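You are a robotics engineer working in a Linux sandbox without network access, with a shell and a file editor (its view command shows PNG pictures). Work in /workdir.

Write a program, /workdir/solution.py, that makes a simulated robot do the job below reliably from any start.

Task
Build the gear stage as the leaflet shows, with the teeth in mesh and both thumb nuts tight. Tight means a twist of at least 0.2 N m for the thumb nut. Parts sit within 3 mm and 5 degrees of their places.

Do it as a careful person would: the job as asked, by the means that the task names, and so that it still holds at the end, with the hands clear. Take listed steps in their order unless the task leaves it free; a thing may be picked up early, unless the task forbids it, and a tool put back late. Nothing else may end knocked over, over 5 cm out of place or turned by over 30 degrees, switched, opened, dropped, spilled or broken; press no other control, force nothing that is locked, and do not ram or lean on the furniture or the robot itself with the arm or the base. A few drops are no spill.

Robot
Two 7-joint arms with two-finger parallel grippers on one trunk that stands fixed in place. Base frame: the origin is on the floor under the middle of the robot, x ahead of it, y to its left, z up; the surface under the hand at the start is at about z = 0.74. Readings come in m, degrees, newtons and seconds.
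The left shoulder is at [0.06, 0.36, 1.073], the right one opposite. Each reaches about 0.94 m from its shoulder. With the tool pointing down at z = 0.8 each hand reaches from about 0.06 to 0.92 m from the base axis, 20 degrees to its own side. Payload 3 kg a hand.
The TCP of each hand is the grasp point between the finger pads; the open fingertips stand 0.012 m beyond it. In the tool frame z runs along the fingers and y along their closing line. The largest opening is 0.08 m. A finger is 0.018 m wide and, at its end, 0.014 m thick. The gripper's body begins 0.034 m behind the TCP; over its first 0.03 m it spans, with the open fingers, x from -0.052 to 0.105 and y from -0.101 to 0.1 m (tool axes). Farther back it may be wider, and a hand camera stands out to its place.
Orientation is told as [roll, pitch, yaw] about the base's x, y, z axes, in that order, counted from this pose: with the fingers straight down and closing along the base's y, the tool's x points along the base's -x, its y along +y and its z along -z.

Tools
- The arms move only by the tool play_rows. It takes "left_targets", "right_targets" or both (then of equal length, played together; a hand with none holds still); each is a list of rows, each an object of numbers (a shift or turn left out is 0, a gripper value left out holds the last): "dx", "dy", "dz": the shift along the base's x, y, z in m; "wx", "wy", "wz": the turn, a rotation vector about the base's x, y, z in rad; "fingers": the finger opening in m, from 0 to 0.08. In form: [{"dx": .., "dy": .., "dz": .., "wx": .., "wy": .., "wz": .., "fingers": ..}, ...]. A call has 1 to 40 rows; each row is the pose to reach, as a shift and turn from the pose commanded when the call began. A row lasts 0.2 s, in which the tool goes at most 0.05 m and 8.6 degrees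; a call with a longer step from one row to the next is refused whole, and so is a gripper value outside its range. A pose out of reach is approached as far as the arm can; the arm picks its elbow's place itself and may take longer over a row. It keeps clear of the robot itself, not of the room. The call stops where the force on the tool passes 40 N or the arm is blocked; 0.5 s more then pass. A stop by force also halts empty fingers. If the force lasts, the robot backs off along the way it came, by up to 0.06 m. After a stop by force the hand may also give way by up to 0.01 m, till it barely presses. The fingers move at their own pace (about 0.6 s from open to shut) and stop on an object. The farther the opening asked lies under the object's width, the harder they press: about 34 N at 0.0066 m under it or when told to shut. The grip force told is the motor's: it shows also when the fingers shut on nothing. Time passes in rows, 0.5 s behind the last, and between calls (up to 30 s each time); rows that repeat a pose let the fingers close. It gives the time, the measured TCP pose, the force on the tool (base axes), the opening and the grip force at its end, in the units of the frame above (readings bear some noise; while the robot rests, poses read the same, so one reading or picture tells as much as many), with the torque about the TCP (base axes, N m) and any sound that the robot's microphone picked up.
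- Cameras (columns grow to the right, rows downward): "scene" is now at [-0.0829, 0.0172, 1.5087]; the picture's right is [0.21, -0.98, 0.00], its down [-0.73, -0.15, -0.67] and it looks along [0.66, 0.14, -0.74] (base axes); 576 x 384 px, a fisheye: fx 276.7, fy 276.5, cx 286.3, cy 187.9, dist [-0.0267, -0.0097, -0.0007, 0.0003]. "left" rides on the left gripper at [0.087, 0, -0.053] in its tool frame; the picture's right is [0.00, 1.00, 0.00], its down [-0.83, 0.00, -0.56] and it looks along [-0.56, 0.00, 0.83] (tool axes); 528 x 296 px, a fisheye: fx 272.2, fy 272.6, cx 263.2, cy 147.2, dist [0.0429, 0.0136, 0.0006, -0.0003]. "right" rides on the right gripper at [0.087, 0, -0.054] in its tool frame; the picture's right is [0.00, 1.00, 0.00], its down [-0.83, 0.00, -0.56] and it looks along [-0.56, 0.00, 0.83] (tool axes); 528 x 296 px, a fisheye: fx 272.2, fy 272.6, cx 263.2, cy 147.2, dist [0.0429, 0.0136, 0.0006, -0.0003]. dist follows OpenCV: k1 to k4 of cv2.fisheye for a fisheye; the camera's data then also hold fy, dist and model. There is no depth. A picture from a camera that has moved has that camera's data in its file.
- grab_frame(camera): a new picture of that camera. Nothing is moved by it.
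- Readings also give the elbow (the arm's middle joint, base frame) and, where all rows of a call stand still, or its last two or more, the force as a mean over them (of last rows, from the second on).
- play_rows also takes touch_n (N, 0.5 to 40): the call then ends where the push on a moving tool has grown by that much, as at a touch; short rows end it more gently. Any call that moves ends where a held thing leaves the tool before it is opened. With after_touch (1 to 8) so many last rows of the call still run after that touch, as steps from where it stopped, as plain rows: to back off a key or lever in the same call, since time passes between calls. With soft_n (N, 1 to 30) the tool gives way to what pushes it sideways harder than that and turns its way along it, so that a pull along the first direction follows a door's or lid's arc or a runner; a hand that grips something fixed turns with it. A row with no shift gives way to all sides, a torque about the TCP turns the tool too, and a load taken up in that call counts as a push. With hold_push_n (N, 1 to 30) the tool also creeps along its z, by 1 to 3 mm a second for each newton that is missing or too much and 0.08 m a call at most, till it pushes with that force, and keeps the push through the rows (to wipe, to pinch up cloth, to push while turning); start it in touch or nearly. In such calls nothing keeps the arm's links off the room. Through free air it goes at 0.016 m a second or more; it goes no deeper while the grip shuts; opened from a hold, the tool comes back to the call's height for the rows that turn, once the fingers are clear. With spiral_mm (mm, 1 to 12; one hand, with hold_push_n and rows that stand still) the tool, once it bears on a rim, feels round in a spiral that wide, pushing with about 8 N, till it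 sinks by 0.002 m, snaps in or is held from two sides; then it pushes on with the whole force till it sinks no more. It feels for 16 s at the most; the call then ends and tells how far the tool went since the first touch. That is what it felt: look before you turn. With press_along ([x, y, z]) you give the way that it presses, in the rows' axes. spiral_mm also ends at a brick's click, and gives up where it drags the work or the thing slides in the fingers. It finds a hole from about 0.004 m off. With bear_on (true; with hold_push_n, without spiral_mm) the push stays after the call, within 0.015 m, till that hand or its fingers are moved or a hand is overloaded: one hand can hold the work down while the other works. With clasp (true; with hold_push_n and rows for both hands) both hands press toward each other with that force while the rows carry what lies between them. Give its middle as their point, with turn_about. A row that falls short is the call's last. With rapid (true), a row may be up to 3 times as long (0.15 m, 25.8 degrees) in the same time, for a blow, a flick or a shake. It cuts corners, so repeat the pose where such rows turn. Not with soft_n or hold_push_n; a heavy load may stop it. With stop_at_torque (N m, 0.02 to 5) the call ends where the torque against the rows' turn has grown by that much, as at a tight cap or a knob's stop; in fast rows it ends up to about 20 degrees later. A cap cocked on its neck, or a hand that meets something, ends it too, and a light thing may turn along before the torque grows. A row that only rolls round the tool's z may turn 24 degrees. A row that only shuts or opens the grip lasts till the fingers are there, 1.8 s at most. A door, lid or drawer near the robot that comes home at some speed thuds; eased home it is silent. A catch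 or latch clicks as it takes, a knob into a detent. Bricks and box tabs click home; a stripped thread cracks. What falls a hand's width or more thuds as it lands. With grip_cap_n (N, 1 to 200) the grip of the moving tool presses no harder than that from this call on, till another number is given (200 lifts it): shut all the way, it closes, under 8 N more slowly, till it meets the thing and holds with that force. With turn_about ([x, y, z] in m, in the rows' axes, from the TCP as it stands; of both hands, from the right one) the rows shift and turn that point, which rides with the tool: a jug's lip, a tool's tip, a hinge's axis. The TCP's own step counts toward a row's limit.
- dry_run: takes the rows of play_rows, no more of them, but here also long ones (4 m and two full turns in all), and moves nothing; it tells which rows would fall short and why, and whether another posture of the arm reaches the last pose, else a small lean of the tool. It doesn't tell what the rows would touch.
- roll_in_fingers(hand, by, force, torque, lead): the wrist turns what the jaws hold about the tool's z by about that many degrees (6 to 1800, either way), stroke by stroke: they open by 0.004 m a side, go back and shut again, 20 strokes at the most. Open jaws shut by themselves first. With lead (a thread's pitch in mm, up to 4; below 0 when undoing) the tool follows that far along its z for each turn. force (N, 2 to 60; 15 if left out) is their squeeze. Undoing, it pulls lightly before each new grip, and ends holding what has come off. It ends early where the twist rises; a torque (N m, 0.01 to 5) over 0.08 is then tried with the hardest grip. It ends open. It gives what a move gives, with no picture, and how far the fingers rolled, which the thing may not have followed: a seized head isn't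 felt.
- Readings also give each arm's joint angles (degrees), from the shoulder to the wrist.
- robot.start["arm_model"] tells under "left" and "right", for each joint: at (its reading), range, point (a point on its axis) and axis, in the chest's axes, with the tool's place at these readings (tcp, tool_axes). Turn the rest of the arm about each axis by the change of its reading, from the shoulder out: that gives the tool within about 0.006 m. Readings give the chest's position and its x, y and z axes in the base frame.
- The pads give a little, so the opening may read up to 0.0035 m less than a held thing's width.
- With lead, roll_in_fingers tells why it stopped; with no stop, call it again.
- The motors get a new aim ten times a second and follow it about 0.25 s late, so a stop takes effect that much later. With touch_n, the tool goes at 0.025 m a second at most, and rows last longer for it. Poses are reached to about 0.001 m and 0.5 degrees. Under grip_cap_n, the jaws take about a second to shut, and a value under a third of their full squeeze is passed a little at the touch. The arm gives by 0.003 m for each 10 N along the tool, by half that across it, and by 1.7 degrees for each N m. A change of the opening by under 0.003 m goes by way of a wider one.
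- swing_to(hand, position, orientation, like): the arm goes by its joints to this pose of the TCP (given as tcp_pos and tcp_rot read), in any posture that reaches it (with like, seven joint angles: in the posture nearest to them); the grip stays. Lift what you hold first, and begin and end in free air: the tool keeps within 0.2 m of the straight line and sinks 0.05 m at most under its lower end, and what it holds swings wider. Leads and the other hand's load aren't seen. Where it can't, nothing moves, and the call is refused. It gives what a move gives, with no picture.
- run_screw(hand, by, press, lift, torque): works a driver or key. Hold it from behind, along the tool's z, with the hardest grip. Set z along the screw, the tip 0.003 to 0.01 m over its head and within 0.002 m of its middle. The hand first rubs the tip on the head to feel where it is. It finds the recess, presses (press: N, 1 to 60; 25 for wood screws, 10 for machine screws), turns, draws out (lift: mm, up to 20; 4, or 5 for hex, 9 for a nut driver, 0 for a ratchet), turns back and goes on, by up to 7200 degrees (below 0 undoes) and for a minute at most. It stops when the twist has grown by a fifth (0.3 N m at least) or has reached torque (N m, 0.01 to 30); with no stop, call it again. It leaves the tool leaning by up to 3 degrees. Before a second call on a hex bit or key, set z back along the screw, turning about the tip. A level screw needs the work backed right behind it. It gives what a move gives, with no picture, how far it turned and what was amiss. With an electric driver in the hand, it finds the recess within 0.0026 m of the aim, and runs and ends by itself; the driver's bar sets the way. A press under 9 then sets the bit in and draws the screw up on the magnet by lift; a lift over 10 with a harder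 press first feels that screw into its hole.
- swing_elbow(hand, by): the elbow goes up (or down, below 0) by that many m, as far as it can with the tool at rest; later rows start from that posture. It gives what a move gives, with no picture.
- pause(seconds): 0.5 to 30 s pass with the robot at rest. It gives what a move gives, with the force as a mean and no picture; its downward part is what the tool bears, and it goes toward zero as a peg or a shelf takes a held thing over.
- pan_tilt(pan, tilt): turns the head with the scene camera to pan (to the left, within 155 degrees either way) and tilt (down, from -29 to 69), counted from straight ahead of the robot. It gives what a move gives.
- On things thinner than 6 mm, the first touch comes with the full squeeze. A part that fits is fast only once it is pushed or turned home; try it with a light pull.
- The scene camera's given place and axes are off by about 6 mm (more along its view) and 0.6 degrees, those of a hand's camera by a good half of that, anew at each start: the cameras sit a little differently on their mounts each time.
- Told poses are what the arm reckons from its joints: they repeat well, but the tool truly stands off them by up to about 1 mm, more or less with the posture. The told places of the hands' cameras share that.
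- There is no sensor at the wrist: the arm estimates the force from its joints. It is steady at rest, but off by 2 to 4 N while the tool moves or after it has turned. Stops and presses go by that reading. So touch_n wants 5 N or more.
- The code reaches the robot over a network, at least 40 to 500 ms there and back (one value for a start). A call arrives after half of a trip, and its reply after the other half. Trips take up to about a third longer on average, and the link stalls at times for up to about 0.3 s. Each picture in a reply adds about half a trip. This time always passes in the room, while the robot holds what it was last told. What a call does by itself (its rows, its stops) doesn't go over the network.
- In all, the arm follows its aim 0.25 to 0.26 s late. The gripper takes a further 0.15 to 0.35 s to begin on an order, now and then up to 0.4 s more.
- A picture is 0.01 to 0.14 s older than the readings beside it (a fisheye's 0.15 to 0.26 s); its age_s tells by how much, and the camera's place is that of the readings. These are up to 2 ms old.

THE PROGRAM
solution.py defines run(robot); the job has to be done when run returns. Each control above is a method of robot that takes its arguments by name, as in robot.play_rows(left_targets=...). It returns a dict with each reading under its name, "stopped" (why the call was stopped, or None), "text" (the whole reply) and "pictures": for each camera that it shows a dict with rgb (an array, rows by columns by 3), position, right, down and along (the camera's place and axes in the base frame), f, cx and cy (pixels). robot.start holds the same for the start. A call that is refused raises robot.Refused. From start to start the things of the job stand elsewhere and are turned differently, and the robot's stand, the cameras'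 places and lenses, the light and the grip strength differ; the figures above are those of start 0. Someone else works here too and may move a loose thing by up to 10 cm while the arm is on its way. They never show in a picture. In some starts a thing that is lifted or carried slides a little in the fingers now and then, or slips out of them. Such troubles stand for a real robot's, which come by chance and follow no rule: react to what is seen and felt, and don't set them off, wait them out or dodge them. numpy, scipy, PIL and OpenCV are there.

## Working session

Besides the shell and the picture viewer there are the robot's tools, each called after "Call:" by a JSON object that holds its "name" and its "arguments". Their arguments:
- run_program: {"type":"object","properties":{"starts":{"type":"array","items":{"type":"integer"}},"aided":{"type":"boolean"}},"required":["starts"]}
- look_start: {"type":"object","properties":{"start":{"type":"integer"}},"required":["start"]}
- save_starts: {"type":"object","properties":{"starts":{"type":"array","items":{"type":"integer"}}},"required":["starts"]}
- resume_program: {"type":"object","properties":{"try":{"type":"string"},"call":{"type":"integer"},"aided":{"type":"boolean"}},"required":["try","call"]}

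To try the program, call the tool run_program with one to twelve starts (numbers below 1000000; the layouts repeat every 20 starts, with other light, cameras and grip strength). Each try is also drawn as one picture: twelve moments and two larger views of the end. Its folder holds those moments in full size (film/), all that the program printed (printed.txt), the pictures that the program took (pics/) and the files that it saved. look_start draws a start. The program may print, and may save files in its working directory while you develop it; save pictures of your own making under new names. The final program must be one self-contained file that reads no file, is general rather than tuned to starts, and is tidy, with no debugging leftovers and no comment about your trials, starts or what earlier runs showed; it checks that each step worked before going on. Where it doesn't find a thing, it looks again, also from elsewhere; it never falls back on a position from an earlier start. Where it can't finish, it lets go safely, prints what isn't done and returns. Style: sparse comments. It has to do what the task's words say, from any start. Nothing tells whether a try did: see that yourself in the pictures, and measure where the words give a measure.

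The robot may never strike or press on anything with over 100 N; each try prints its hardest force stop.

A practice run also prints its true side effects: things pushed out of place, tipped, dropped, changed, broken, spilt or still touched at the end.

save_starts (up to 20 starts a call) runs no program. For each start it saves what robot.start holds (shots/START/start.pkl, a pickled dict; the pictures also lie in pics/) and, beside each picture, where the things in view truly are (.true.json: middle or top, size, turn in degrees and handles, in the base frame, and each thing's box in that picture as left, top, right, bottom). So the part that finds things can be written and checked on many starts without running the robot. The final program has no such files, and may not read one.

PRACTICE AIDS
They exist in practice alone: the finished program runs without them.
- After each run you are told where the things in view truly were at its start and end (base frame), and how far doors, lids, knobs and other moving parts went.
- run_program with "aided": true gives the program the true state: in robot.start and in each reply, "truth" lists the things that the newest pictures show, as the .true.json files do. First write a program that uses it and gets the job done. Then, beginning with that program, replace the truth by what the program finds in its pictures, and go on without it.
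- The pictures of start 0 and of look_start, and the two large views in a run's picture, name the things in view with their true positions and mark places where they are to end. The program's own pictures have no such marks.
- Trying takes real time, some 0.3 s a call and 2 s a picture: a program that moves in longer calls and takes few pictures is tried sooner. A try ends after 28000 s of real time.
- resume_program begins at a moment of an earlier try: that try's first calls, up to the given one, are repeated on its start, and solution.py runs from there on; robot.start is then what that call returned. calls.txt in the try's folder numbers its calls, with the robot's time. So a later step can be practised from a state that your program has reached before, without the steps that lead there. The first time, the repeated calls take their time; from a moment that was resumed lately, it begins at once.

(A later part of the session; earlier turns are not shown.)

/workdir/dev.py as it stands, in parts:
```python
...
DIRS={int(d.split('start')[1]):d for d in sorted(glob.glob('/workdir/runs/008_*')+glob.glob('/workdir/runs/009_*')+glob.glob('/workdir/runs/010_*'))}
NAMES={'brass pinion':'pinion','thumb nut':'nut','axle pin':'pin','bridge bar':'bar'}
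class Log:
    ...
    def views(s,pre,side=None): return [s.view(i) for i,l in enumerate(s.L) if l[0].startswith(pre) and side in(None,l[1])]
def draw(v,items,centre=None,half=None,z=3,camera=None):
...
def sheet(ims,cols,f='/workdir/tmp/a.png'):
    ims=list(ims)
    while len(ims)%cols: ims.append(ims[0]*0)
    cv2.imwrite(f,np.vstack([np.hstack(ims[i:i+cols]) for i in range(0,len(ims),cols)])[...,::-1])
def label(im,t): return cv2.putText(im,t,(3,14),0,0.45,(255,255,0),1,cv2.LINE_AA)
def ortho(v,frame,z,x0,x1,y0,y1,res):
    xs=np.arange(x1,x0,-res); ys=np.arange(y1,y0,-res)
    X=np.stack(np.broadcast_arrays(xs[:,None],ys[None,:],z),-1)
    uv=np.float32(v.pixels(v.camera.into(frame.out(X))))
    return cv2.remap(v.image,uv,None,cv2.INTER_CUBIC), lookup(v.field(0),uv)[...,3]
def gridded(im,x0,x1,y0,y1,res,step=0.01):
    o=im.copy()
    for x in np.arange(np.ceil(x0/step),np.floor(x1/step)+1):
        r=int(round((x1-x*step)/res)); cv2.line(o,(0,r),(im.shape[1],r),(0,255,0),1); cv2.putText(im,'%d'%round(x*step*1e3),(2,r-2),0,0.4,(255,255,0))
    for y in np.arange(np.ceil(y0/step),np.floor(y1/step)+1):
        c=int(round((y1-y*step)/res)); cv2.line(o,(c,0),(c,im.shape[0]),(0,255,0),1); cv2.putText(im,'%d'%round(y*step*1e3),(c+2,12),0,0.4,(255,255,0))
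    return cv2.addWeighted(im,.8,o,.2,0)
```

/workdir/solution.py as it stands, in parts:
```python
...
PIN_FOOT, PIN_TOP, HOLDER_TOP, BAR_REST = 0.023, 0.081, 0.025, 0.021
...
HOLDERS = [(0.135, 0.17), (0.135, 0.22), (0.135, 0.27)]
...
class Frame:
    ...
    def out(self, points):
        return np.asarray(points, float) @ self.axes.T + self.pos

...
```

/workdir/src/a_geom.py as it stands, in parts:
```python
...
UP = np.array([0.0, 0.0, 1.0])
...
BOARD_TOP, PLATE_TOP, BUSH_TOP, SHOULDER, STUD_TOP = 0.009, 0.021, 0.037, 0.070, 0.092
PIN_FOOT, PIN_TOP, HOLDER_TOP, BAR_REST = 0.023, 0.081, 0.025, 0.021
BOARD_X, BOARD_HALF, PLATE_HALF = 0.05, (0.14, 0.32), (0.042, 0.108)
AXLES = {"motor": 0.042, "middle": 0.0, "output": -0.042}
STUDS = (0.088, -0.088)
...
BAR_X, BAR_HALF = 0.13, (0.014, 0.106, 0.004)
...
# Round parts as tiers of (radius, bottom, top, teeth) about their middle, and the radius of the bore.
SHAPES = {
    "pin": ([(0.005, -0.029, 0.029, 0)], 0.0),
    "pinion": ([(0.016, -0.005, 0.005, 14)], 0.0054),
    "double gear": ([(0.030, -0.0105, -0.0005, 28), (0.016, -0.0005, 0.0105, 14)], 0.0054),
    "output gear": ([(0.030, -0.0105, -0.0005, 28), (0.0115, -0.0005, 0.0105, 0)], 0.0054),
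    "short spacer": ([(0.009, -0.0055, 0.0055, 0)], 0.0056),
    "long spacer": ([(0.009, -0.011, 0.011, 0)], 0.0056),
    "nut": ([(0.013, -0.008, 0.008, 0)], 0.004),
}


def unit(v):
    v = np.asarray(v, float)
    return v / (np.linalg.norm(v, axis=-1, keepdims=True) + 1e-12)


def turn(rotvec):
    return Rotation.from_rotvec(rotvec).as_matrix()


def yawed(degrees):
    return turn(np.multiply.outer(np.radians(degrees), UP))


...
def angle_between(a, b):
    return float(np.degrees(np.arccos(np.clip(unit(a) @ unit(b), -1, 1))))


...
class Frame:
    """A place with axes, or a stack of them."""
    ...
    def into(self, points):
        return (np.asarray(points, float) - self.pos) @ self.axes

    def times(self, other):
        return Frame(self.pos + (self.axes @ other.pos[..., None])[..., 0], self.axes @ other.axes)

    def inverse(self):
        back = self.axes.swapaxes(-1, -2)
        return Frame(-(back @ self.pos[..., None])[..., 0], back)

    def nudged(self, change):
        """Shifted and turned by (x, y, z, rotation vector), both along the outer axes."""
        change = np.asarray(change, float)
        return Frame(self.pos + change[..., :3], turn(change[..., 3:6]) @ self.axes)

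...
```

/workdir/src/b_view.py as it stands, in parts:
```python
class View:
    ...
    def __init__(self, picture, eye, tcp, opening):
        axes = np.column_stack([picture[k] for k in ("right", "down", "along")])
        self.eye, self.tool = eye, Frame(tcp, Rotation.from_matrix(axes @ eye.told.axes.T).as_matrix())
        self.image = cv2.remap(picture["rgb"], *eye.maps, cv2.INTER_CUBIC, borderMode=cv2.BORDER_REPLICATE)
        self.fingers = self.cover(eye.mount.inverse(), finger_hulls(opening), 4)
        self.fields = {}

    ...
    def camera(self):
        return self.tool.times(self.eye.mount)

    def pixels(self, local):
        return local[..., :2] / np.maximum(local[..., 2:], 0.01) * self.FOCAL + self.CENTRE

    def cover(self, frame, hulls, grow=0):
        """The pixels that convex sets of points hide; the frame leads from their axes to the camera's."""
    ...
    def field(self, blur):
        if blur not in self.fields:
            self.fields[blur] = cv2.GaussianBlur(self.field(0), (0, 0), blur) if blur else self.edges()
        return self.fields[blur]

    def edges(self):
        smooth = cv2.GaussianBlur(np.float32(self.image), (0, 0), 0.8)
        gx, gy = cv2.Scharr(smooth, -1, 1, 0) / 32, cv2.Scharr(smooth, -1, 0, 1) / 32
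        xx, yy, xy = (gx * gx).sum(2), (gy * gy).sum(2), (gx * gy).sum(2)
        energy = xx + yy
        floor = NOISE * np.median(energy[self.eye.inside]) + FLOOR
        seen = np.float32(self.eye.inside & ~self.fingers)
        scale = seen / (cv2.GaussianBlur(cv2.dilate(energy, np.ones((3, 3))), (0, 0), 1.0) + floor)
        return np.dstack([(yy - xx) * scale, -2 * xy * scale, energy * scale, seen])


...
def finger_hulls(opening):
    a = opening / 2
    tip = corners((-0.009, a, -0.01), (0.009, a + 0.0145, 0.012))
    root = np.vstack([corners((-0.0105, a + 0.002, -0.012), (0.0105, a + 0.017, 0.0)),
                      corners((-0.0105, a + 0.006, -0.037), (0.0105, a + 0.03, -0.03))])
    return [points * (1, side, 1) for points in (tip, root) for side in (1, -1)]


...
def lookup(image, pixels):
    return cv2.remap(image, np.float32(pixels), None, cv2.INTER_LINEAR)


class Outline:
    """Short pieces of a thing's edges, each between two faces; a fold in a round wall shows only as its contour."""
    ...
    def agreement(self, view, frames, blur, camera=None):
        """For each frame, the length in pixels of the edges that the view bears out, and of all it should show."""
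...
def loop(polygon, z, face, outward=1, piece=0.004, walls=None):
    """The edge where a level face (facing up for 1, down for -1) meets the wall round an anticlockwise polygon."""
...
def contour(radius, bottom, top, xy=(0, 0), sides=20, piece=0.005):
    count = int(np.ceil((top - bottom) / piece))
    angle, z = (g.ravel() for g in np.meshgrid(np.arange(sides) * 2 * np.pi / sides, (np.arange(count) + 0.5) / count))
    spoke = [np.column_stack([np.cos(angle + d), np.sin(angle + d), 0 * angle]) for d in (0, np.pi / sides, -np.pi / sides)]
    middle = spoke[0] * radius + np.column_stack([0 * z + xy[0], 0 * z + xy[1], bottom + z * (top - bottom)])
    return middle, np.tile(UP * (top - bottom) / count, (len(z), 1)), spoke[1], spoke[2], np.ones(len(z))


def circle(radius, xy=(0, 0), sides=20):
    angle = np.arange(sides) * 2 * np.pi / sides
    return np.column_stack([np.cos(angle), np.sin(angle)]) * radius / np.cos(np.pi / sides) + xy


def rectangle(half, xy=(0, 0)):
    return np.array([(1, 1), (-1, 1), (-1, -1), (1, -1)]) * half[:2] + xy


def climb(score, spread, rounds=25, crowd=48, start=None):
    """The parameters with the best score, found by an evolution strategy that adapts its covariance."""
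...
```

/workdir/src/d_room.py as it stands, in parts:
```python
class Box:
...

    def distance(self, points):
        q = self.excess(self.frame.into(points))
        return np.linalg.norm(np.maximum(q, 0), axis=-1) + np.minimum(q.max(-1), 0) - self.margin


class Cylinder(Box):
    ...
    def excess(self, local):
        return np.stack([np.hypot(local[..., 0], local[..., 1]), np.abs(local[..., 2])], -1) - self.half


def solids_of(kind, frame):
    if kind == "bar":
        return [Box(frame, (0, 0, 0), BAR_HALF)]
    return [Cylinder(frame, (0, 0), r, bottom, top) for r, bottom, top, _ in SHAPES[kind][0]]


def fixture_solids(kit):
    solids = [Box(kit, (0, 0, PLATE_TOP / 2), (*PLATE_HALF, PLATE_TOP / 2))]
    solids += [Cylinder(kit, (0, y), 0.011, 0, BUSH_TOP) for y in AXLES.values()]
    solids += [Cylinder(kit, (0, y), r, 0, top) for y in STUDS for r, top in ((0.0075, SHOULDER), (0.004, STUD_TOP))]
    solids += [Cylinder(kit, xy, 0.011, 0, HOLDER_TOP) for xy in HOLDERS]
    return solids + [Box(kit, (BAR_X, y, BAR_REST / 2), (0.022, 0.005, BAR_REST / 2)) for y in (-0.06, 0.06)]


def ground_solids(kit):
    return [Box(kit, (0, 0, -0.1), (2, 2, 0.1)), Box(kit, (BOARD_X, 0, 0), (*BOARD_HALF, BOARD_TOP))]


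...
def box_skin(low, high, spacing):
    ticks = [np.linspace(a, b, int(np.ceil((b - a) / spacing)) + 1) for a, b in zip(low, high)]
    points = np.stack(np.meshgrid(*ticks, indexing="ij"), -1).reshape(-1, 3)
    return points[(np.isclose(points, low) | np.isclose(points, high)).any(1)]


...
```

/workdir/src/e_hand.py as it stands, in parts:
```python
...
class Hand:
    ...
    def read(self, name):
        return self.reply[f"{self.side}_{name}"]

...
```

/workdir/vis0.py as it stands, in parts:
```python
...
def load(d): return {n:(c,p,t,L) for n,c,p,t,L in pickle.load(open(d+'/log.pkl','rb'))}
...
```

```bash
cd /workdir && sed -i 's/PIN_FOOT, PIN_TOP, HOLDER_TOP, BAR_REST = 0.023, 0.081, 0.025, 0.021/PIN_FOOT, PIN_TOP, HOLDER_TOP, BAR_REST = 0.023, 0.081, 0.029, 0.021/' src/a_geom.py && sed -i 's/Cylinder(kit, xy, 0.011, 0, HOLDER_TOP)/Cylinder(kit, xy, 0.012, 0, HOLDER_TOP)/; s/(0.022, 0.005, BAR_REST \/ 2)/(0.026, 0.005, BAR_REST \/ 2)/; s/((0.0075, SHOULDER)/((0.008, SHOULDER)/' src/d_room.py
cat > src/c_find.py <<'E'


PLATE_EDGES = [loop(rectangle((0.042, 0.1084)), PLATE_TOP, 1, piece=0.008),
               loop(rectangle((0.0076, 0.0192), (-0.0318, 0.0435)), PLATE_TOP, 1),
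               loop(rectangle((0.1345, 0.3145), (BOARD_X, 0)), BOARD_TOP, 1, piece=0.03)]
BUSH_EDGES = [piece for y in AXLES.values() for piece in (loop(circle(0.0111, (0, y)), BUSH_TOP - 0.0003, 1),
                                                          contour(0.0111, PLATE_TOP + 0.003, BUSH_TOP, (0, y)))]
KIT_OUTLINE = Outline(*PLATE_EDGES, *BUSH_EDGES)


def sharpen(score, spread, blurs=(4, 1.5, 0), rounds=14, crowd=48):
    """Climbs on ever sharper edges; score takes the parameters and the blur."""
    best, value, spread = None, 0.0, np.array(spread, float)
    for blur in blurs:
        best, value = climb(lambda p: score(p, blur), spread, rounds * (1 if blur else 2), crowd, best)
        spread *= 0.35
    return best, value


def calibrate(views, kit):
    """Sets the mount of the camera that took the views; returns the kit as its arm sees it, and the score."""
    eye, spread = views[0].eye, np.array([0.004] * 3 + [0.007] * 3 + [0.003, 0.003, 0, 0, 0, 0.01])

    def score(p, blur):
        mounts, kits = eye.told.nudged(p[:, :6]), kit.nudged(p[:, 6:])
        found, due = np.sum([KIT_OUTLINE.agreement(v, kits, blur, v.tool.times(mounts)) for v in views], 0)
        return found / (due + 200) - 1e-4 * ((p[:, :6] / spread[:6]) ** 2).sum(1)

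    best, value = sharpen(score, spread, rounds=20, crowd=64)
    eye.mount = eye.told.nudged(best[:6])
    return kit.nudged(best[6:]), value
E
cat > calall.py <<'E'
from dev import *
for k in sorted(DIRS):
    G=Log(k,False); out=[]
    for side in('left','right'):
        G.kits[side],s=calibrate(G.views(('cal','mid'),side),G.kit.nudged([0.002,-0.002,0,0,0,0.01])); e=G.eyes[side]
        out+=[(e.mount.pos-e.told.pos)*1e3,np.degrees(Rotation.from_matrix(e.mount.axes@e.told.axes.T).as_rotvec()),(G.kits[side].pos-G.kit.pos)[:2]*1e3,round(G.kits[side].yaw,2),round(s,2)]
    print(k,*out)
    pickle.dump({s:((G.eyes[s].mount.pos,G.eyes[s].mount.axes),(G.kits[s].pos,G.kits[s].axes)) for s in G.kits},open('tmp/cal%d.pkl'%G.k,'wb'))
E
time python3 calall.py
```

```text
20 [ 1.05  1.97 -1.65] [ 0.21 -0.33 -0.01] [-0.12 -0.14] -0.02 0.72 [1.85 2.28 2.08] [-0.07 -0.07  0.14] [ 0.15 -0.21] -0.26 0.65
21 [ 4.1  -0.27 -4.95] [-0.12 -0.14 -0.1 ] [ 0.27 -0.22] 0.12 0.68 [-4.27  5.02  0.97] [ 0.21 -0.25 -0.21] [0.25 0.12] -0.26 0.69
22 [-0.1 -1.3 -2.9] [-0.24  0.24 -0.31] [ 0.05 -0.18] -0.01 0.61 [ 2.31 -1.41 -3.36] [-0.19 -0.22  0.05] [0.01 0.23] -0.13 0.62
23 [-0.67  0.58  2.48] [ 0.21 -0.19 -0.37] [0.47 0.52] 0.17 0.68 [-6.53  3.23  3.16] [ 0.02 -0.13  0.53] [ 0.21 -0.2 ] -0.13 0.7
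24 [ 1.18 -3.38  3.44] [-0.13 -0.19  0.19] [-0.43 -0.91] -0.04 0.66 [ 4.14  1.9  -4.83] [ 0.41  0.1  -0.08] [-0.18  0.52] -0.11 0.7
25 [-1.68 -1.23 -0.9 ] [-0.04  0.07 -0.15] [0.38 0.05] 0.07 0.64 [-0.94  0.63 -2.94] [-0.12  0.02 -0.5 ] [ 0.29 -0.1 ] -0.09 0.68
26 [1.15 1.62 0.77] [ 0.04 -0.68 -0.  ] [-0.89 -0.81] -0.27 0.65 [ 0.65  2.16 -1.5 ] [ 0.05 -0.3   0.  ] [-0.35  0.23] 0.29 0.7
27 [-1.98  4.79  3.46] [-0.11 -0.48 -0.02] [-0.17  0.1 ] -0.11 0.65 [1.79 2.8  3.76] [ 0.25 -0.33 -0.01] [ 0.03 -0.01] -0.05 0.64
28 [ 0.66 -0.03 -2.55] [ 0.16 -0.35 -0.02] [-0.13 -0.05] -0.12 0.65 [-3.69 -0.37  0.26] [ 0.2  -0.07  0.11] [-0.03  0.09] -0.18 0.7
29 [1.77 3.27 1.84] [ 0.08 -0.13 -0.14] [ 0.49 -0.86] -0.07 0.74 [-4.99  2.5   2.63] [0.44 0.27 0.22] [-0.13  0.17] -0.22 0.7
30 [ 0.23 -1.88  0.24] [-0.47 -0.14 -0.38] [ 0.15 -0.4 ] 0.26 0.58 [-4.67 -2.58  4.88] [0.49 0.01 0.11] [-0.01 -0.22] -0.03 0.66
31 [ 5.32  2.13 -4.57] [-0.2  -0.33 -0.44] [-0.13 -1.25] 0.06 0.64 [-0.54  4.8  -2.39] [-0.12 -0.35  0.23] [-0.14  0.19] -0.07 0.7
32 [-1.66 -1.68 -3.99] [ 0.22 -0.27 -0.12] [ 0.25 -0.84] -0.07 0.64 [ 0.6  -3.9  -3.43] [ 0.29 -0.23 -0.15] [-0.14 -0.34] -0.08 0.71
33 [-1.12  3.76  3.56] [-0.03 -0.42  0.18] [ 0.04 -0.08] 0.06 0.7 [ 2.09  3.3  -2.41] [0.31 0.33 0.  ] [ 0.23 -0.73] -0.22 0.78
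34 [-3.08 -0.84 -0.06] [-0.51  0.03 -0.01] [-0.22 -0.43] 0.21 0.62 [-2.56  3.47  1.  ] [-0.24 -0.18 -0.22] [-0.14 -0.2 ] -0.1 0.64
35 [ 4.41 -1.92  1.22] [ 0.11 -0.26 -0.38] [-0.03 -0.54] 0.14 0.69 [-0.99 -0.7   6.73] [-0.06 -0.14  0.21] [ 0.11 -0.3 ] -0.11 0.68
36 [-4.18 -1.94  1.1 ] [-0.12  0.03  0.01] [ 0.38 -0.09] 0.05 0.66 [2.59 0.33 3.41] [ 0.14 -0.07 -0.16] [ 0.06 -0.22] -0.0 0.61
37 [ 2.26 -0.62 -1.91] [-0.25 -0.39 -0.21] [ 0.12 -0.21] 0.15 0.73 [ 0.8   1.47 -1.73] [ 0.12 -0.04  0.22] [ 0.01 -0.5 ] -0.25 0.75
38 [-1.18  0.89  1.32] [-0.51 -0.17 -0.06] [-0.86  0.21] 0.02 0.71 [ 3.88  1.08 -2.84] [0.14 0.17 0.25] [ 0.42 -0.21] -0.07 0.67
39 [-2.45 -1.48  2.59] [-0.43 -0.14 -0.  ] [-0.07 -0.57] -0.02 0.65 [ 1.94 -1.76 -1.14] [-0.27 -0.15 -0.01] [-0.75  0.3 ] 0.11 0.65
real	0m38.460s
user	0m38.997s
sys	0m0.585s
```

```bash
cd /workdir && cat > /tmp/t.py <<'E'
import sys; sys.path.insert(0,'/workdir')
from dev import *
ims=[]
for kind,z,h in (('brass pinion',0.005,0.02),('double gear',0.0105,0.02),('double gear',-0.0005,0.034),('output gear',-0.0005,0.034),('thumb nut',0.008,0.02)):
    n=0
    for k in (24,25,27,29,30,32,33):
        G=Log(k)
        for v in G.views('B '+kind):
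            xy=np.array(v.name.split()[-2:],float); t=min([t for t in v.truth if t['name']==kind],key=lambda t:np.linalg.norm(t['centre'][:2]-xy))
            if t['tilt']==0 and n<4:
                n+=1; im,_=ortho(v,Frame(t['centre'],yawed(t['yaw'])),z,-h,h,-h,h,h/150); ims.append(gridded(im,-h,h,-h,h,h/150)[:300,:300])
sheet(ims,4)
E
python3 /tmp/t.py
```

```text
(no output)
```

View /workdir/tmp/a.png

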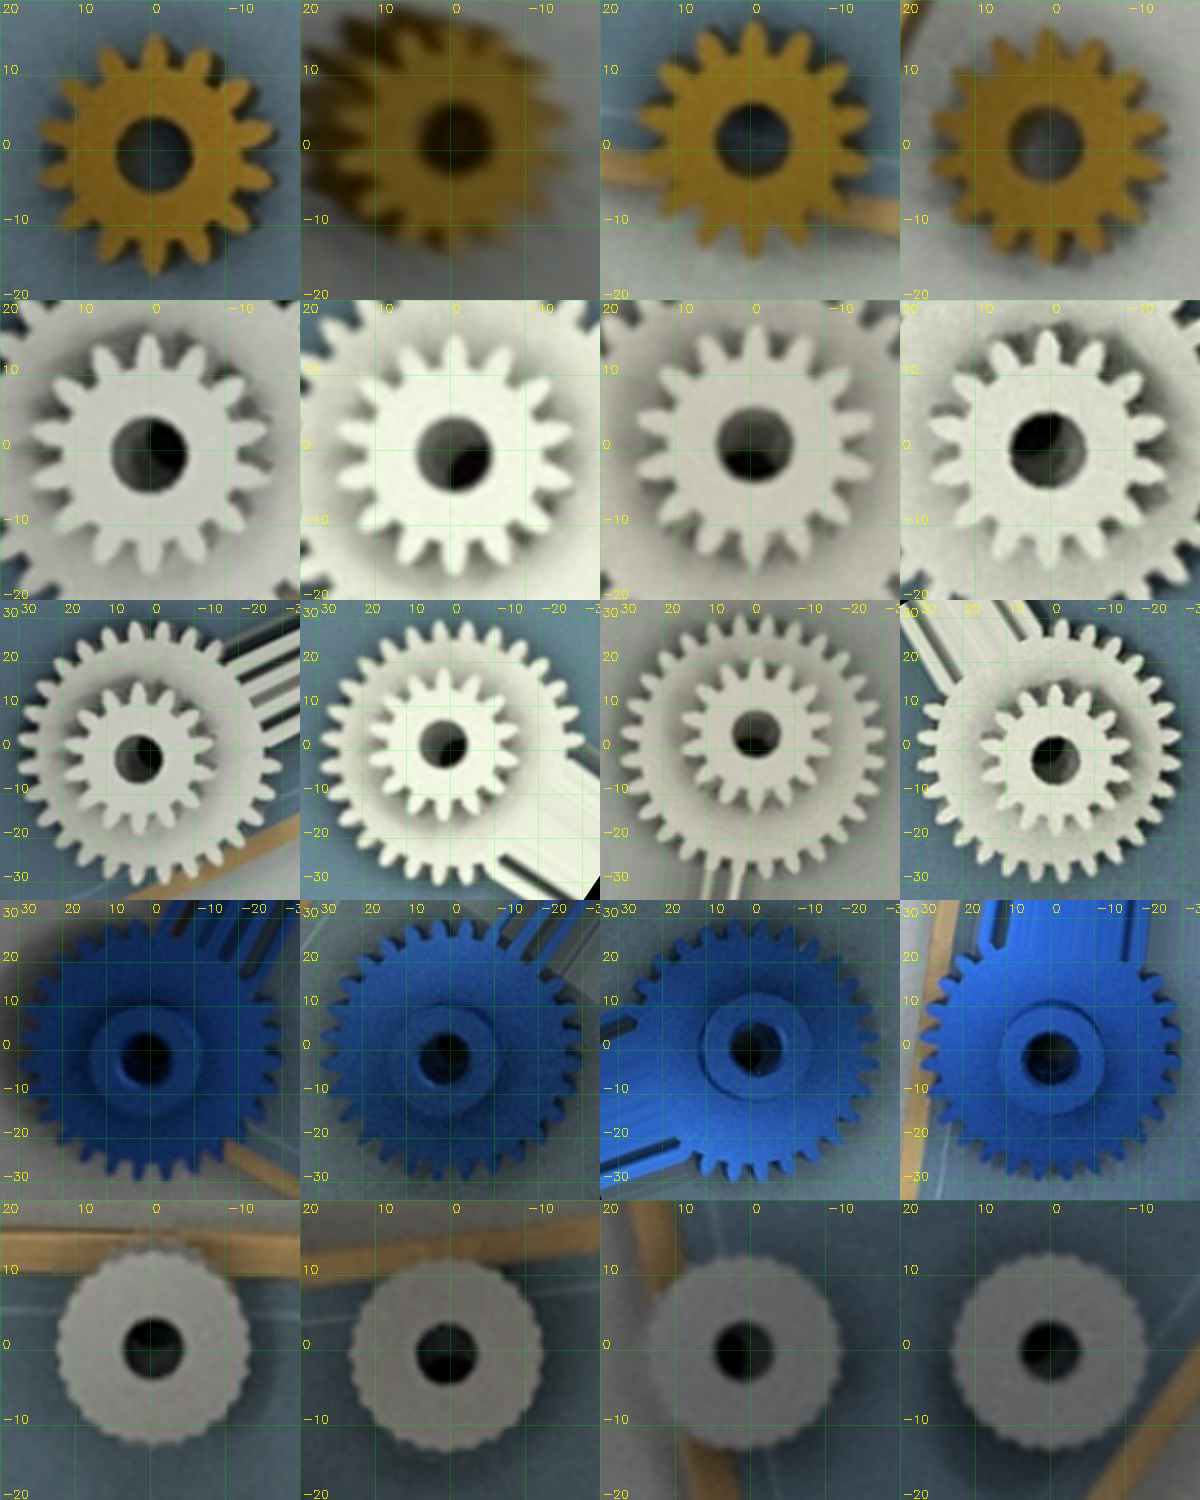

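```bash
cd /workdir
cat >> dev.py <<'E'
def true_frame(t,kit=None):
    return Frame(t['centre'],yawed(t['yaw']))
E
cat > /tmp/t.py <<'E'
import sys; sys.path.insert(0,'/workdir')
from dev import *
from collections import defaultdict
D=defaultdict(list)
ring={'pinion':(0.0085,0.005),'double gear':(0.021,-0.0005),'output gear':(0.02,-0.0005),'short spacer':(0.0073,0.0055),'long spacer':(0.0073,0.011),'nut':(0.009,0.008),'bar':(0.009,0.004)}
def add(name,v,pts,ref):
    uv=v.pixels(v.camera.into(pts))[None]
    if lookup(v.field(0),uv)[0,:,3].min()<0.99 or np.abs(uv-v.CENTRE).max()>260: return
    c=np.median(lookup(v.image,uv)[0].astype(float),0)+8; l=np.log(c)
    D[name].append([l[0]-l[1],l[2]-l[1],c[1]-8,l[0]-l[1]-ref[0],l[2]-l[1]-ref[1]])
for k in sorted(DIRS):
    G=Log(k)
    for side in('left','right'):
        vs=G.views(('mid','A','B','C','cal'),side); kit=G.kits[side]
        for v in vs:
            ref=(0,0)
            for t in v.truth:
                kind=NAMES.get(t['name'],t['name'])
                if kind in ring and t['tilt']==0:
                    r,z=ring[kind]; add(kind,v,Frame(t['centre']).out(np.column_stack([circle(r),np.full(20,z)])),ref)
            for n,p in(('board',(0.06,-0.2,BOARD_TOP)),('board',(-0.06,0.13,BOARD_TOP)),('table',(-0.11,0.1,0)),('table',(0.05,-0.4,0)),('table',(0.05,0.4,0)),('plate',(0.025,0,PLATE_TOP))):
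                add(n,v,kit.out(np.column_stack([circle(0.012),np.zeros(20)])+p),ref)
            add('bush',v,kit.out(np.column_stack([circle(0.009),np.full(20,BUSH_TOP)])),ref)
            add('holder',v,kit.out(np.column_stack([circle(0.009,HOLDERS[1]),np.full(20,HOLDER_TOP)])),ref)
        G.c.clear()
for n,d in D.items():
    d=np.array(d); print('%-13s'%n,len(d),*[np.percentile(d[:,i],[1,10,50,90,99]) for i in range(3)])
E
python3 /tmp/t.py
```

```text
pinion        188 [0.1  0.18 0.24 0.3  0.42] [-1.27 -1.14 -0.99 -0.79 -0.69] [ 56.87  68.    91.   174.5  227.71]
double gear   66 [-0.02 -0.01  0.01  0.06  0.07] [-0.17 -0.15 -0.09 -0.05 -0.02] [130.93 143.5  185.   213.   227.42]
long spacer   140 [-0.1  -0.07 -0.02  0.03  0.06] [-0.12 -0.06  0.    0.06  0.09] [31.17 36.95 47.75 65.6  79.63]
board         375 [-0.28 -0.24 -0.2  -0.16 -0.12] [0.01 0.03 0.09 0.13 0.17] [ 59.37  74.6   95.5  118.   132.39]
table         299 [-0.71 -0.04 -0.01  0.03  0.06] [-0.13 -0.11 -0.05 -0.02  0.61] [ 70.88 124.9  157.5  189.   203.07]
holder        120 [0.01 0.14 0.19 0.24 0.28] [-0.44 -0.4  -0.34 -0.24 -0.16] [ 62.33  78.45  99.5  115.1  126.31]
short spacer  405 [-0.12 -0.07 -0.01  0.04  0.08] [-0.11 -0.07 -0.01  0.05  0.08] [23.04 31.5  42.5  60.   89.5 ]
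bar           223 [0.77 0.82 0.89 0.95 0.99] [-1.35 -1.28 -1.07 -0.75 -0.58] [31.22 39.   49.   58.   92.89]
nut           313 [-0.07 -0.04 -0.    0.04  0.07] [-0.12 -0.08 -0.03  0.02  0.06] [ 79.06  95.6  131.   187.7  240.88]
plate         256 [-0.06 -0.02  0.02  0.09  0.2 ] [-0.67 -0.14 -0.06  0.01  0.05] [ 72.83  88.75 110.75 194.   255.  ]
bush          241 [-0.    0.12  0.26  0.32  0.35] [-1.26 -1.15 -1.   -0.76 -0.02] [ 50.2  60.   83.  212.5 255. ]
output gear   84 [-0.84 -0.78 -0.68 -0.58 -0.46] [0.51 0.54 0.61 0.67 0.69] [ 32.16  35.95  52.75  78.2  108.54]
```

```bash
cd /workdir && cat > /tmp/t.py <<'E'
import json,numpy as np
R=[]
for i in range(20):
    T=json.load(open(f'shots/{i}/pics/000_scene.true.json'))['things']
    P=[t for t in T if t['name']=='gear plate'][0]['centre']
    for t in T:
        if t['name'] not in('gear plate','gear stage leaflet','gear kit board','axle pin','bridge bar'): R.append((t['centre'][0]-P[0],t['centre'][1]-P[1],t['centre'][0],t['centre'][1],t['tilt']))
R=np.array(R); print(len(R),R.min(0),R.max(0))
import cv2
im=np.full((620,1000,3),255,'u1'); f=lambda x,y:(int(500-y*1000),int(400-x*1000))
cv2.rectangle(im,f(-.09,-.32),f(.19,.32),(200,150,100),1); cv2.rectangle(im,f(-.042,-.108),f(.042,.108),(0,0,0),1); cv2.rectangle(im,f(.116,-.106),f(.144,.106),(0,0,255),1)
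for y in(.17,.22,.27): cv2.circle(im,f(.135,y),12,(0,150,200),1)
for x,y,_,_,t in R: cv2.circle(im,f(x,y),4,(0,0,255) if t>3 else (0,120,0),-1)
cv2.imwrite('tmp/a.png',im)
E
python3 /tmp/t.py
```

```text
160 [-0.13  -0.394  0.275 -0.474  0.   ] [ 0.304  0.415  0.765  0.425 90.   ]
```

View /workdir/tmp/a.png

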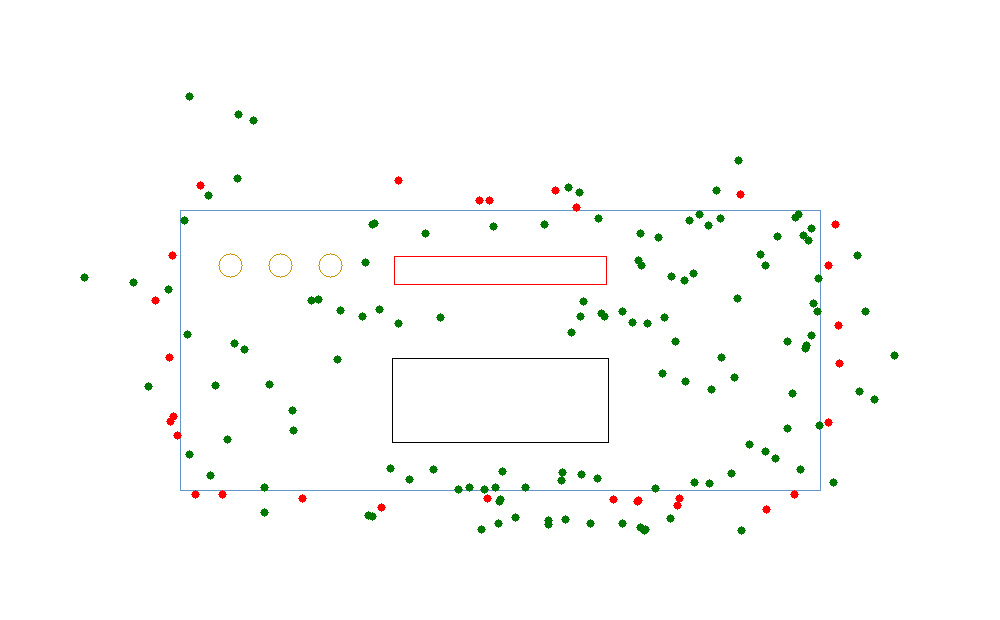

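```bash
cd /workdir && python3 - <<'E'
s=open('src/a_geom.py').read()
old=s[s.index('SHAPES = {'):s.index('def unit')]
new='''SHAPES = {
    "pin": ([(0.005, -0.029, 0.029, 0)], 0.0),
    "pinion": ([(0.016, -0.005, 0.005, 14)], 0.0052),
    "double gear": ([(0.030, -0.0105, -0.0005, 28), (0.016, -0.0005, 0.0105, 14)], 0.0052),
    "output gear": ([(0.030, -0.0105, -0.0005, 28), (0.0115, -0.0005, 0.0105, 0)], 0.0052),
    "short spacer": ([(0.009, -0.0055, 0.0055, 0)], 0.0054),
    "long spacer": ([(0.009, -0.011, 0.011, 0)], 0.0054),
    "nut": ([(0.0128, -0.008, 0.008, 0)], 0.0041),
}

# Colours as ranges of log(red / green), log(blue / green) and green.
STEEL, BLACK = ((-0.12, 0.13), (-0.22, 0.12), (45, 255)), ((-0.15, 0.15), (-0.2, 0.2), (0, 78))
COLOURS = {
    "pin": STEEL, "nut": STEEL, "short spacer": BLACK, "long spacer": BLACK,
    "pinion": ((0.0, 0.6), (-1.8, -0.5), (10, 255)),
    "double gear": ((-0.1, 0.15), (-0.3, 0.05), (80, 255)),
    "output gear": ((-1.4, -0.36), (0.33, 1.4), (0, 255)),
    "bar": ((0.55, 1.6), (-1.8, -0.25), (0, 255)),
    "board": ((-0.36, -0.09), (-0.03, 0.26), (40, 180)),
}


'''
s=s.replace(old,new); open('src/a_geom.py','w').write(s)
s=open('src/b_view.py').read()
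s=s.replace('''    def edges(self):''','''    def colour(self, name):
        """Where the picture has that colour, from 0 to 1, and where it shows anything."""
        if name not in self.fields:
            smooth = cv2.GaussianBlur(np.float32(self.image), (0, 0), 1.0)
            tint = np.log((smooth + 8) / (smooth[..., 1:2] + 8))
            tests = zip((tint[..., 0], tint[..., 2], smooth[..., 1]), COLOURS[name])
            match = np.all([(low <= value) & (value <= high) for value, (low, high) in tests], 0)
            self.fields[name] = cv2.GaussianBlur(np.float32(np.dstack([match & self.seen, self.seen])), (0, 0), 1.0)
        return self.fields[name]

    def at(self, image, points):
        return lookup(image, self.pixels(self.camera.into(points)))

    def edges(self):''')
s=s.replace('''        self.fingers = self.cover(eye.mount.inverse(), finger_hulls(opening), 4)
''','''        self.seen = eye.inside & ~self.cover(eye.mount.inverse(), finger_hulls(opening), 4)
''').replace("seen = np.float32(self.eye.inside & ~self.fingers)","seen = np.float32(self.seen)")
open('src/b_view.py','w').write(s)
E
cat > src/c_parts.py <<'E'


def teeth(radius, count):
    spoke = (np.arange(count) + 0.5 * (count > 14)) * 2 * np.pi / count
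    tooth = np.array([(radius - 0.0044, -0.0016), (radius - 0.0004, -0.0008), (radius - 0.0004, 0.0008), (radius - 0.0044, 0.0016)])
    return np.vstack([tooth @ turn(UP * a)[:2, :2].T for a in spoke])


def outline_of(kind):
    if kind == "bar":
        holes = [circle(0.0044 if y in STUDS else 0.0053, (0, y), 12) for y in (*STUDS, *AXLES.values())]
        return Outline(*[loop(rectangle(BAR_HALF), face * BAR_HALF[2], face, piece=0.007) for face in (1, -1)],
                       *[loop(hole, face * BAR_HALF[2], face, outward=-1) for hole in holes for face in (1, -1)])
    tiers, bore = SHAPES[kind]
    pieces = []
    for radius, bottom, top, count in tiers:
        rim = teeth(radius, count) if count else circle(radius)
        pieces += [loop(rim, top, 1, piece=0.006, walls="round"), loop(rim, bottom, -1, piece=0.006, walls="round")]
        pieces += [] if count else [contour(radius, bottom, top)]
    if bore:
        pieces += [loop(circle(bore, sides=12), z, face, outward=-1) for z, face in ((tiers[0][1], -1), (tiers[-1][2], 1))]
    return Outline(*pieces)


def core_of(kind):
    """Points within a part, whose pixels have its colour from whatever side it is seen."""
    if kind == "bar":
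        return np.array([(x, y, 0) for x in (-0.009, 0.009) for y in np.linspace(-0.1, 0.1, 8)])
    if kind == "pin":
        return np.outer(np.linspace(-0.025, 0.025, 8), UP)
    radius, bottom, top, _ = SHAPES[kind][0][0]
    return np.column_stack([circle(0.68 * radius, sides=10), (bottom + top) / 2 + (top - bottom) * np.tile([0.2, -0.2], 5)])


def rim_of(kind):
    """Points on which a part may rest."""
    if kind == "bar":
        return box_skin(-np.array(BAR_HALF), BAR_HALF, 0.008)
    return np.vstack([np.column_stack([circle(r * 0.97, sides=n), np.full(n, z)]) for r, bottom, top, _ in SHAPES[kind][0]
                      for n in [int(8 + 400 * r)] for z in np.linspace(bottom, top, 2 + int((top - bottom) / 0.015))])


KINDS = (*SHAPES, "bar")
OUTLINES, CORES, RIMS = ({kind: make(kind) for kind in KINDS} for make in (outline_of, core_of, rim_of))


def likeness(kind, views, frames, blur):
    """How well the views bear out a part at each of the frames, by its edges and its colour."""
    found, due = np.sum([OUTLINES[kind].agreement(v, frames, blur) for v in views], 0)
    tint = np.sum([v.at(v.colour(kind), frames.out(CORES[kind])).sum(1) for v in views], 0)
    return found / (due + 30) - 0.4 * np.maximum(0.75 - tint[:, 0] / (tint[:, 1] + 1), 0)


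class Relief:
    """The heights of the known things over the table, to tell where a part can rest."""

    CELL, HALF = 0.002, 300

    def __init__(self, kit, solids):
        self.kit, heights = kit, np.zeros((2 * self.HALF + 1,) * 2, np.float32)
        for solid in solids:
            points = kit.into(solid.corners())
            outline = cv2.convexHull(np.round(points[:, :2] / self.CELL + self.HALF).astype(np.int32))
            heights = np.maximum(heights, cv2.fillConvexPoly(np.zeros_like(heights), outline, float(points[:, 2].max())))
        self.heights = np.dstack([cv2.erode(heights, np.ones((3, 3))), cv2.dilate(heights, np.ones((3, 3)))])

    def under(self, points):
        """The least and the greatest height close to each point."""
        cells = np.clip(np.round(self.kit.into(points)[..., :2] / self.CELL) + self.HALF, 0, 2 * self.HALF).astype(int)
        return self.heights[cells[..., 1], cells[..., 0]] + self.kit.pos[2]

    def lift(self, kind, frames):
        """The least and the most that each frame would have to rise for the part to rest there."""
        rim = frames.out(RIMS[kind])
        return (self.under(rim) - rim[..., 2:]).max(1)


def postures(kind):
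    """Axes for the ways in which a part may lie."""
    if kind == "bar":
        return yawed(np.arange(0, 180, 4))
    leans = {"pin": ((90, 24, 180),), "double gear": ((14, 6, 360), (165, 6, 360)), "output gear": ((14, 6, 360), (165, 6, 360))}
    lean = [(0, 0)] + [(a, b) for a, n, span in leans.get(kind, ((25, 6, 360), (55, 8, 360), (90, 6, 180)))
                       for b in np.arange(n) * span / n]
    return Rotation.from_euler("yz", lean, degrees=True).as_matrix()


def moved(frame, p):
    """Frames shifted by p[:3], tipped by p[3:5] and spun by p[5], the turns about their own axes."""
    return Frame(frame.pos + p[..., :3], frame.axes @ turn(p[..., 3:6] * (1, 1, 0)) @ turn(p[..., 3:6] * UP))


def refine(kind, views, frame, relief, shift=0.002):
    spin = 0.02 if kind == "bar" else 2.0 / SHAPES[kind][0][0][3] if SHAPES[kind][0][0][3] else 0.0
    tip = 0.03 if kind == "bar" else 0.06 if "gear" in kind or kind == "pin" else 0.15

    def score(p, blur):
        frames = moved(frame, p)
        low, high = relief.lift(kind, frames).T
        return likeness(kind, views, frames, blur) - 30 * np.maximum(np.maximum(low, -high) - 0.001, 0)

    best, value = sharpen(score, (shift, shift, shift, tip, tip, spin), (2, 0), rounds=8, crowd=40)
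    return value, moved(frame, best)


def search(kind, views, relief, spots, most=6):
    """The likeliest places of a part near the spots (x, y), as (score, frame), the best first."""
    points = np.column_stack([spots, np.zeros(len(spots))])
    points[:, 2] = relief.under(points)[:, 0] + 0.007
    ring = points[:, None] + np.column_stack([circle(0.006, sides=6), np.zeros(6)])
    tint, seen = sum(v.at(v.colour(kind), ring[:32000]).mean(1) for v in views).T
    busy = sum(v.at(v.field(5), points[:32000, None])[:, 0, 2] for v in views)
    points = points[(seen > 0.7) & (tint > 0.4 * seen) & (busy > 0.17 * seen)]
    axes, tried = postures(kind), []
    for chunk in np.array_split(points, len(points) * len(axes) // 1500 + 1) if len(points) else ():
        frames = Frame(np.repeat(chunk, len(axes), 0), np.tile(axes, (len(chunk), 1, 1)))
        frames.pos[:, 2] += relief.lift(kind, frames)[:, 0]
        near = [v for v in views if v.at(v.field(0), chunk[None])[..., 3].max() > 0]
        tried += [(likeness(kind, near, frames, 2), frames.pos, frames.axes)] if near else []
    if not tried:
        return []
    scores, pos, axes = (np.concatenate(c) for c in zip(*tried))
    found = []
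    for _ in range(most):
        here = np.linalg.norm(pos - pos[scores.argmax()], axis=1) < 0.013
        near = [v for v in views if v.at(v.field(0), pos[None, here])[..., 3].max() > 0]
        fits, left = [], np.where(here, scores, -1)
        while len(fits) < 3 and left.max() > 0.6 * max(scores.max(), 0.05):
            start = Frame(pos[left.argmax()], axes[left.argmax()])
            fits.append(refine(kind, near, start, relief))
            left[np.abs(axes[:, :, 2] @ start.axis) > 0.98] = -1
        found += [max(fits, key=lambda fit: fit[0])] if fits else []
        scores[here] = -1
    return sorted(found, key=lambda fit: -fit[0])


def grid(middle, half, step=0.004):
    x, y = np.meshgrid(*(np.arange(-h, h + step / 2, step) for h in np.broadcast_to(half, 2)))
    return np.column_stack([x.ravel(), y.ravel()]) + middle[:2]
E
python3 - <<'E'
s=open('/workdir/src/d_room.py').read()
s=s.replace('''    def distance(self, points):''','''    def corners(self):
        return self.frame.out(corners(-self.half, self.half))

    def distance(self, points):''')
s=s.replace('''        return np.stack([np.hypot(local[..., 0], local[..., 1]), np.abs(local[..., 2])], -1) - self.half
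''','''        return np.stack([np.hypot(local[..., 0], local[..., 1]), np.abs(local[..., 2])], -1) - self.half

    def corners(self):
        return self.frame.out([(*xy, z * self.half[1]) for xy in circle(self.half[0], sides=16) for z in (-1, 1)])
''')
open('/workdir/src/d_room.py','w').write(s)
E
cd src && git mv 2>/dev/null; mv d_room.py b_room.py; mv b_view.py c_view.py; mv c_find.py d_kit.py; mv c_parts.py e_parts.py; mv e_hand.py f_hand.py; cd ..
cat >> dev.py <<'E'
def scenery(G,kit,pins=False):
    return fixture_solids(kit)+ground_solids(kit)[1:]+solids_of('bar',Frame(kit.out([BAR_X,0,0.025])))+[Cylinder(kit,xy,0.005,0,0.067) for xy in HOLDERS]
def tilt_of(kind,f):
    a=angle_between(f.axis,UP); return a if 'gear' in kind else min(a,180-a)
E
cat > evalclose.py <<'E'
from dev import *
ks=[int(a) for a in sys.argv[2:]] or sorted(DIRS); pres=sys.argv[1]
res=[]
for k in ks:
    G=Log(k)
    for n,side,p,tr,r in G.L:
        if not n.startswith('A '): continue
        name=' '.join(n.split()[1:-2]); kind=NAMES.get(name,name); xy=np.array(n.split()[-2:],float)
        vs=G.views(tuple(a+n[1:] for a in pres),side); kit=G.kits[side]
        T=[[t for t in v.truth if t['name']==name and np.linalg.norm(t['centre'][:2]-xy)<0.002] for v in vs]
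        if not all(T): continue
        t=T[0][0]; rel=Relief(kit,scenery(G,kit)); t0=time.time()
        f=search(kind,vs,rel,grid(xy+[0.003,-0.002],0.02,0.003),2); dt=time.time()-t0
        if not f: print(k,n,'NONE'); continue
        s,fr=f[0]; err=(fr.pos-t['centre']-(kit.pos-G.kit.pos))*1e3; tl=tilt_of(kind,fr); tt=t['tilt'] if 'gear' in kind else min(t['tilt'],180-t['tilt'])
        other=''
        if 'spacer' in kind:
            o=search('short spacer' if 'long' in kind else 'long spacer',vs,rel,grid(xy,0.02,0.003),1); other=o[0][0] if o else 0
        res.append((kind,s,*err,tl-tt,f[1][0] if len(f)>1 else 0,dt,other or 0))
        if np.abs(err).max()>1.5 or abs(tl-tt)>5 or s<0.3 or (other and other>s-0.05): print(k,n,side[0],len(vs),'score %.2f'%s,err,'tilt %.0f/%d'%(tl,tt),other)
for kind in SHAPES:
    a=np.array([r[1:] for r in res if r[0]==kind])
    if len(a): print('%-13s'%kind,len(a),'score',np.percentile(a[:,0],[0,10,50]),'err mean',a[:,1:5].mean(0),'sd',a[:,1:5].std(0),'2nd',a[:,5].max().round(2),'t',a[:,6].mean().round(1),'rival',a[:,7].max().round(2))
E
time python3 evalclose.py AC 23 24 25 26 27
```

```text
23 A thumb nut 0.655 -0.119 l 2 score 0.32 [ 2.19  0.24 -1.71] tilt 6/13 
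25 A brass pinion 0.691 0.282 l 1 score 0.17 [-2.44  5.   10.4 ] tilt 58/0 
25 A short spacer 0.482 -0.127 r 2 score 0.54 [-0.41 -0.22  1.53] tilt 5/0 0.3312769830226898
26 A long spacer 0.674 -0.028 l 2 score 0.52 [ 2.21  2.54 -1.97] tilt 90/90 0.36586923304151653
26 A thumb nut 0.354 -0.267 r 2 score 0.61 [-0.59  0.06 -1.44] tilt 5/12 
27 A short spacer 0.545 0.180 l 2 score 0.46 [ 1.01 -0.63  1.9 ] tilt 2/0 0.3360799078649306
27 A thumb nut 0.590 -0.308 r 2 score 0.35 [-0.56 -6.47 -2.12] tilt 8/53 
27 A thumb nut 0.328 -0.120 r 2 score 0.49 [-0.07  0.55 -1.71] tilt 1/0 
pinion        5 score [0.17 0.29 0.55] err mean [-0.31  0.98  1.86 12.17] sd [ 1.18  2.02  4.27 22.94] 2nd 0.0 t 0.2 rival 0.0
double gear   5 score [0.36 0.39 0.51] err mean [ 0.11  0.09  0.56 -0.06] sd [0.53 0.58 0.25 0.42] 2nd 0.0 t 0.3 rival 0.0
output gear   5 score [0.46 0.47 0.5 ] err mean [-0.07 -0.05 -0.16  0.39] sd [0.39 0.28 0.76 0.07] 2nd 0.0 t 0.3 rival 0.0
short spacer  10 score [0.46 0.51 0.6 ] err mean [-0.01  0.16  0.01  2.17] sd [0.6  0.48 0.95 1.07] 2nd 0.26 t 0.2 rival 0.37
long spacer   5 score [0.52 0.53 0.64] err mean [ 0.48  0.18 -0.93  1.15] sd [0.92 1.26 0.6  0.93] 2nd 0.3 t 0.2 rival 0.45
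nut           10 score [0.32 0.34 0.55] err mean [ 0.15 -0.51 -0.78 -5.4 ] sd [ 0.78  2.    0.92 13.69] 2nd 0.59 t 0.3 rival 0.0
real	0m13.427s
user	0m16.539s
sys	0m0.583s
```

```bash
cd /workdir && cat > showclose.py <<'E'
from dev import *
ims=[]
for a in sys.argv[2:]:
    k,key=a.split(':'); G=Log(int(k))
    n,side=[(l[0],l[1]) for l in G.L if l[0].startswith('A ') and key in l[0]][0]
    name=' '.join(n.split()[1:-2]); kind=NAMES.get(name,name); xy=np.array(n.split()[-2:],float); kit=G.kits[side]
    vs=G.views(tuple(a+n[1:] for a in sys.argv[1]),side); rel=Relief(kit,scenery(G,kit))
    f=search(kind,vs,rel,grid(xy+[0.003,-0.002],0.02,0.003),2)
    al=G.views(tuple(a+n[1:] for a in 'ABC'),side); row=[]
    for v in (al+al)[:3]:
        c=np.append(xy,0.755); h=42 if 'gear' not in kind else 70
        row+=[label(draw(v,[],c,h,126/h),a+' '+v.name[0]),label(draw(v,[(OUTLINES[kind],f[0][1])] if f else [],c,h,126/h),'%.2f'%f[0][0] if f else '')]
    ims+=row
sheet(ims,6)
E
python3 showclose.py AC 23:0.655 25:pinion 26:long 26:0.354 27:0.590 27:0.328
```

```text
Traceback (most recent call last):
  File "/workdir/showclose.py", line 12, in <module>
    row+=[label(draw(v,[],c,h,126/h),a+' '+v.name[0]),label(draw(v,[(OUTLINES[kind],f[0][1])] if f else [],c,h,126/h),'%.2f'%f[0][0] if f else '')]
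                ~~~~^^^^^^^^^^^^^^^^
  File "/workdir/dev.py", line 35, in draw
    c=(v.pixels(cam.into(centre))*z).astype(int); h=int(half*z); im=cv2.copyMakeBorder(im,h,h,h,h,0); c=np.clip(c,0,np.array(v.SIZE)*z-1); im=im[c[1]:c[1]+2*h,c[0]:c[0]+2*h]
                                                                                                                                              ~~^^^^^^^^^^^^^^^^^^^^^^^^^^^^^
TypeError: slice indices must be integers or None or have an __index__ method
```

View /workdir/tmp/a.png

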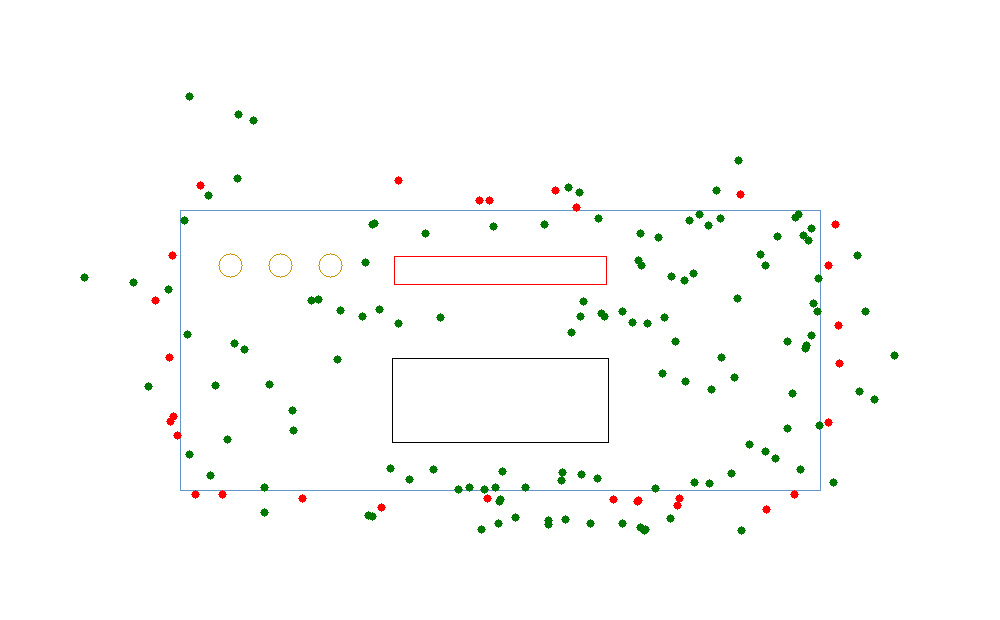

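```bash
cd /workdir && sed -i 's/c=np.clip(c,0,np.array(v.SIZE)\*z-1);/c=np.clip(c,0,np.array(v.SIZE)*z-2).astype(int);/; s/h=int(half\*z)/h=int(round(half*z))/' dev.py && python3 showclose.py AC 23:0.655 25:pinion 26:long 26:0.354 27:0.590 27:0.328 && echo ok
```

```text
ok
```

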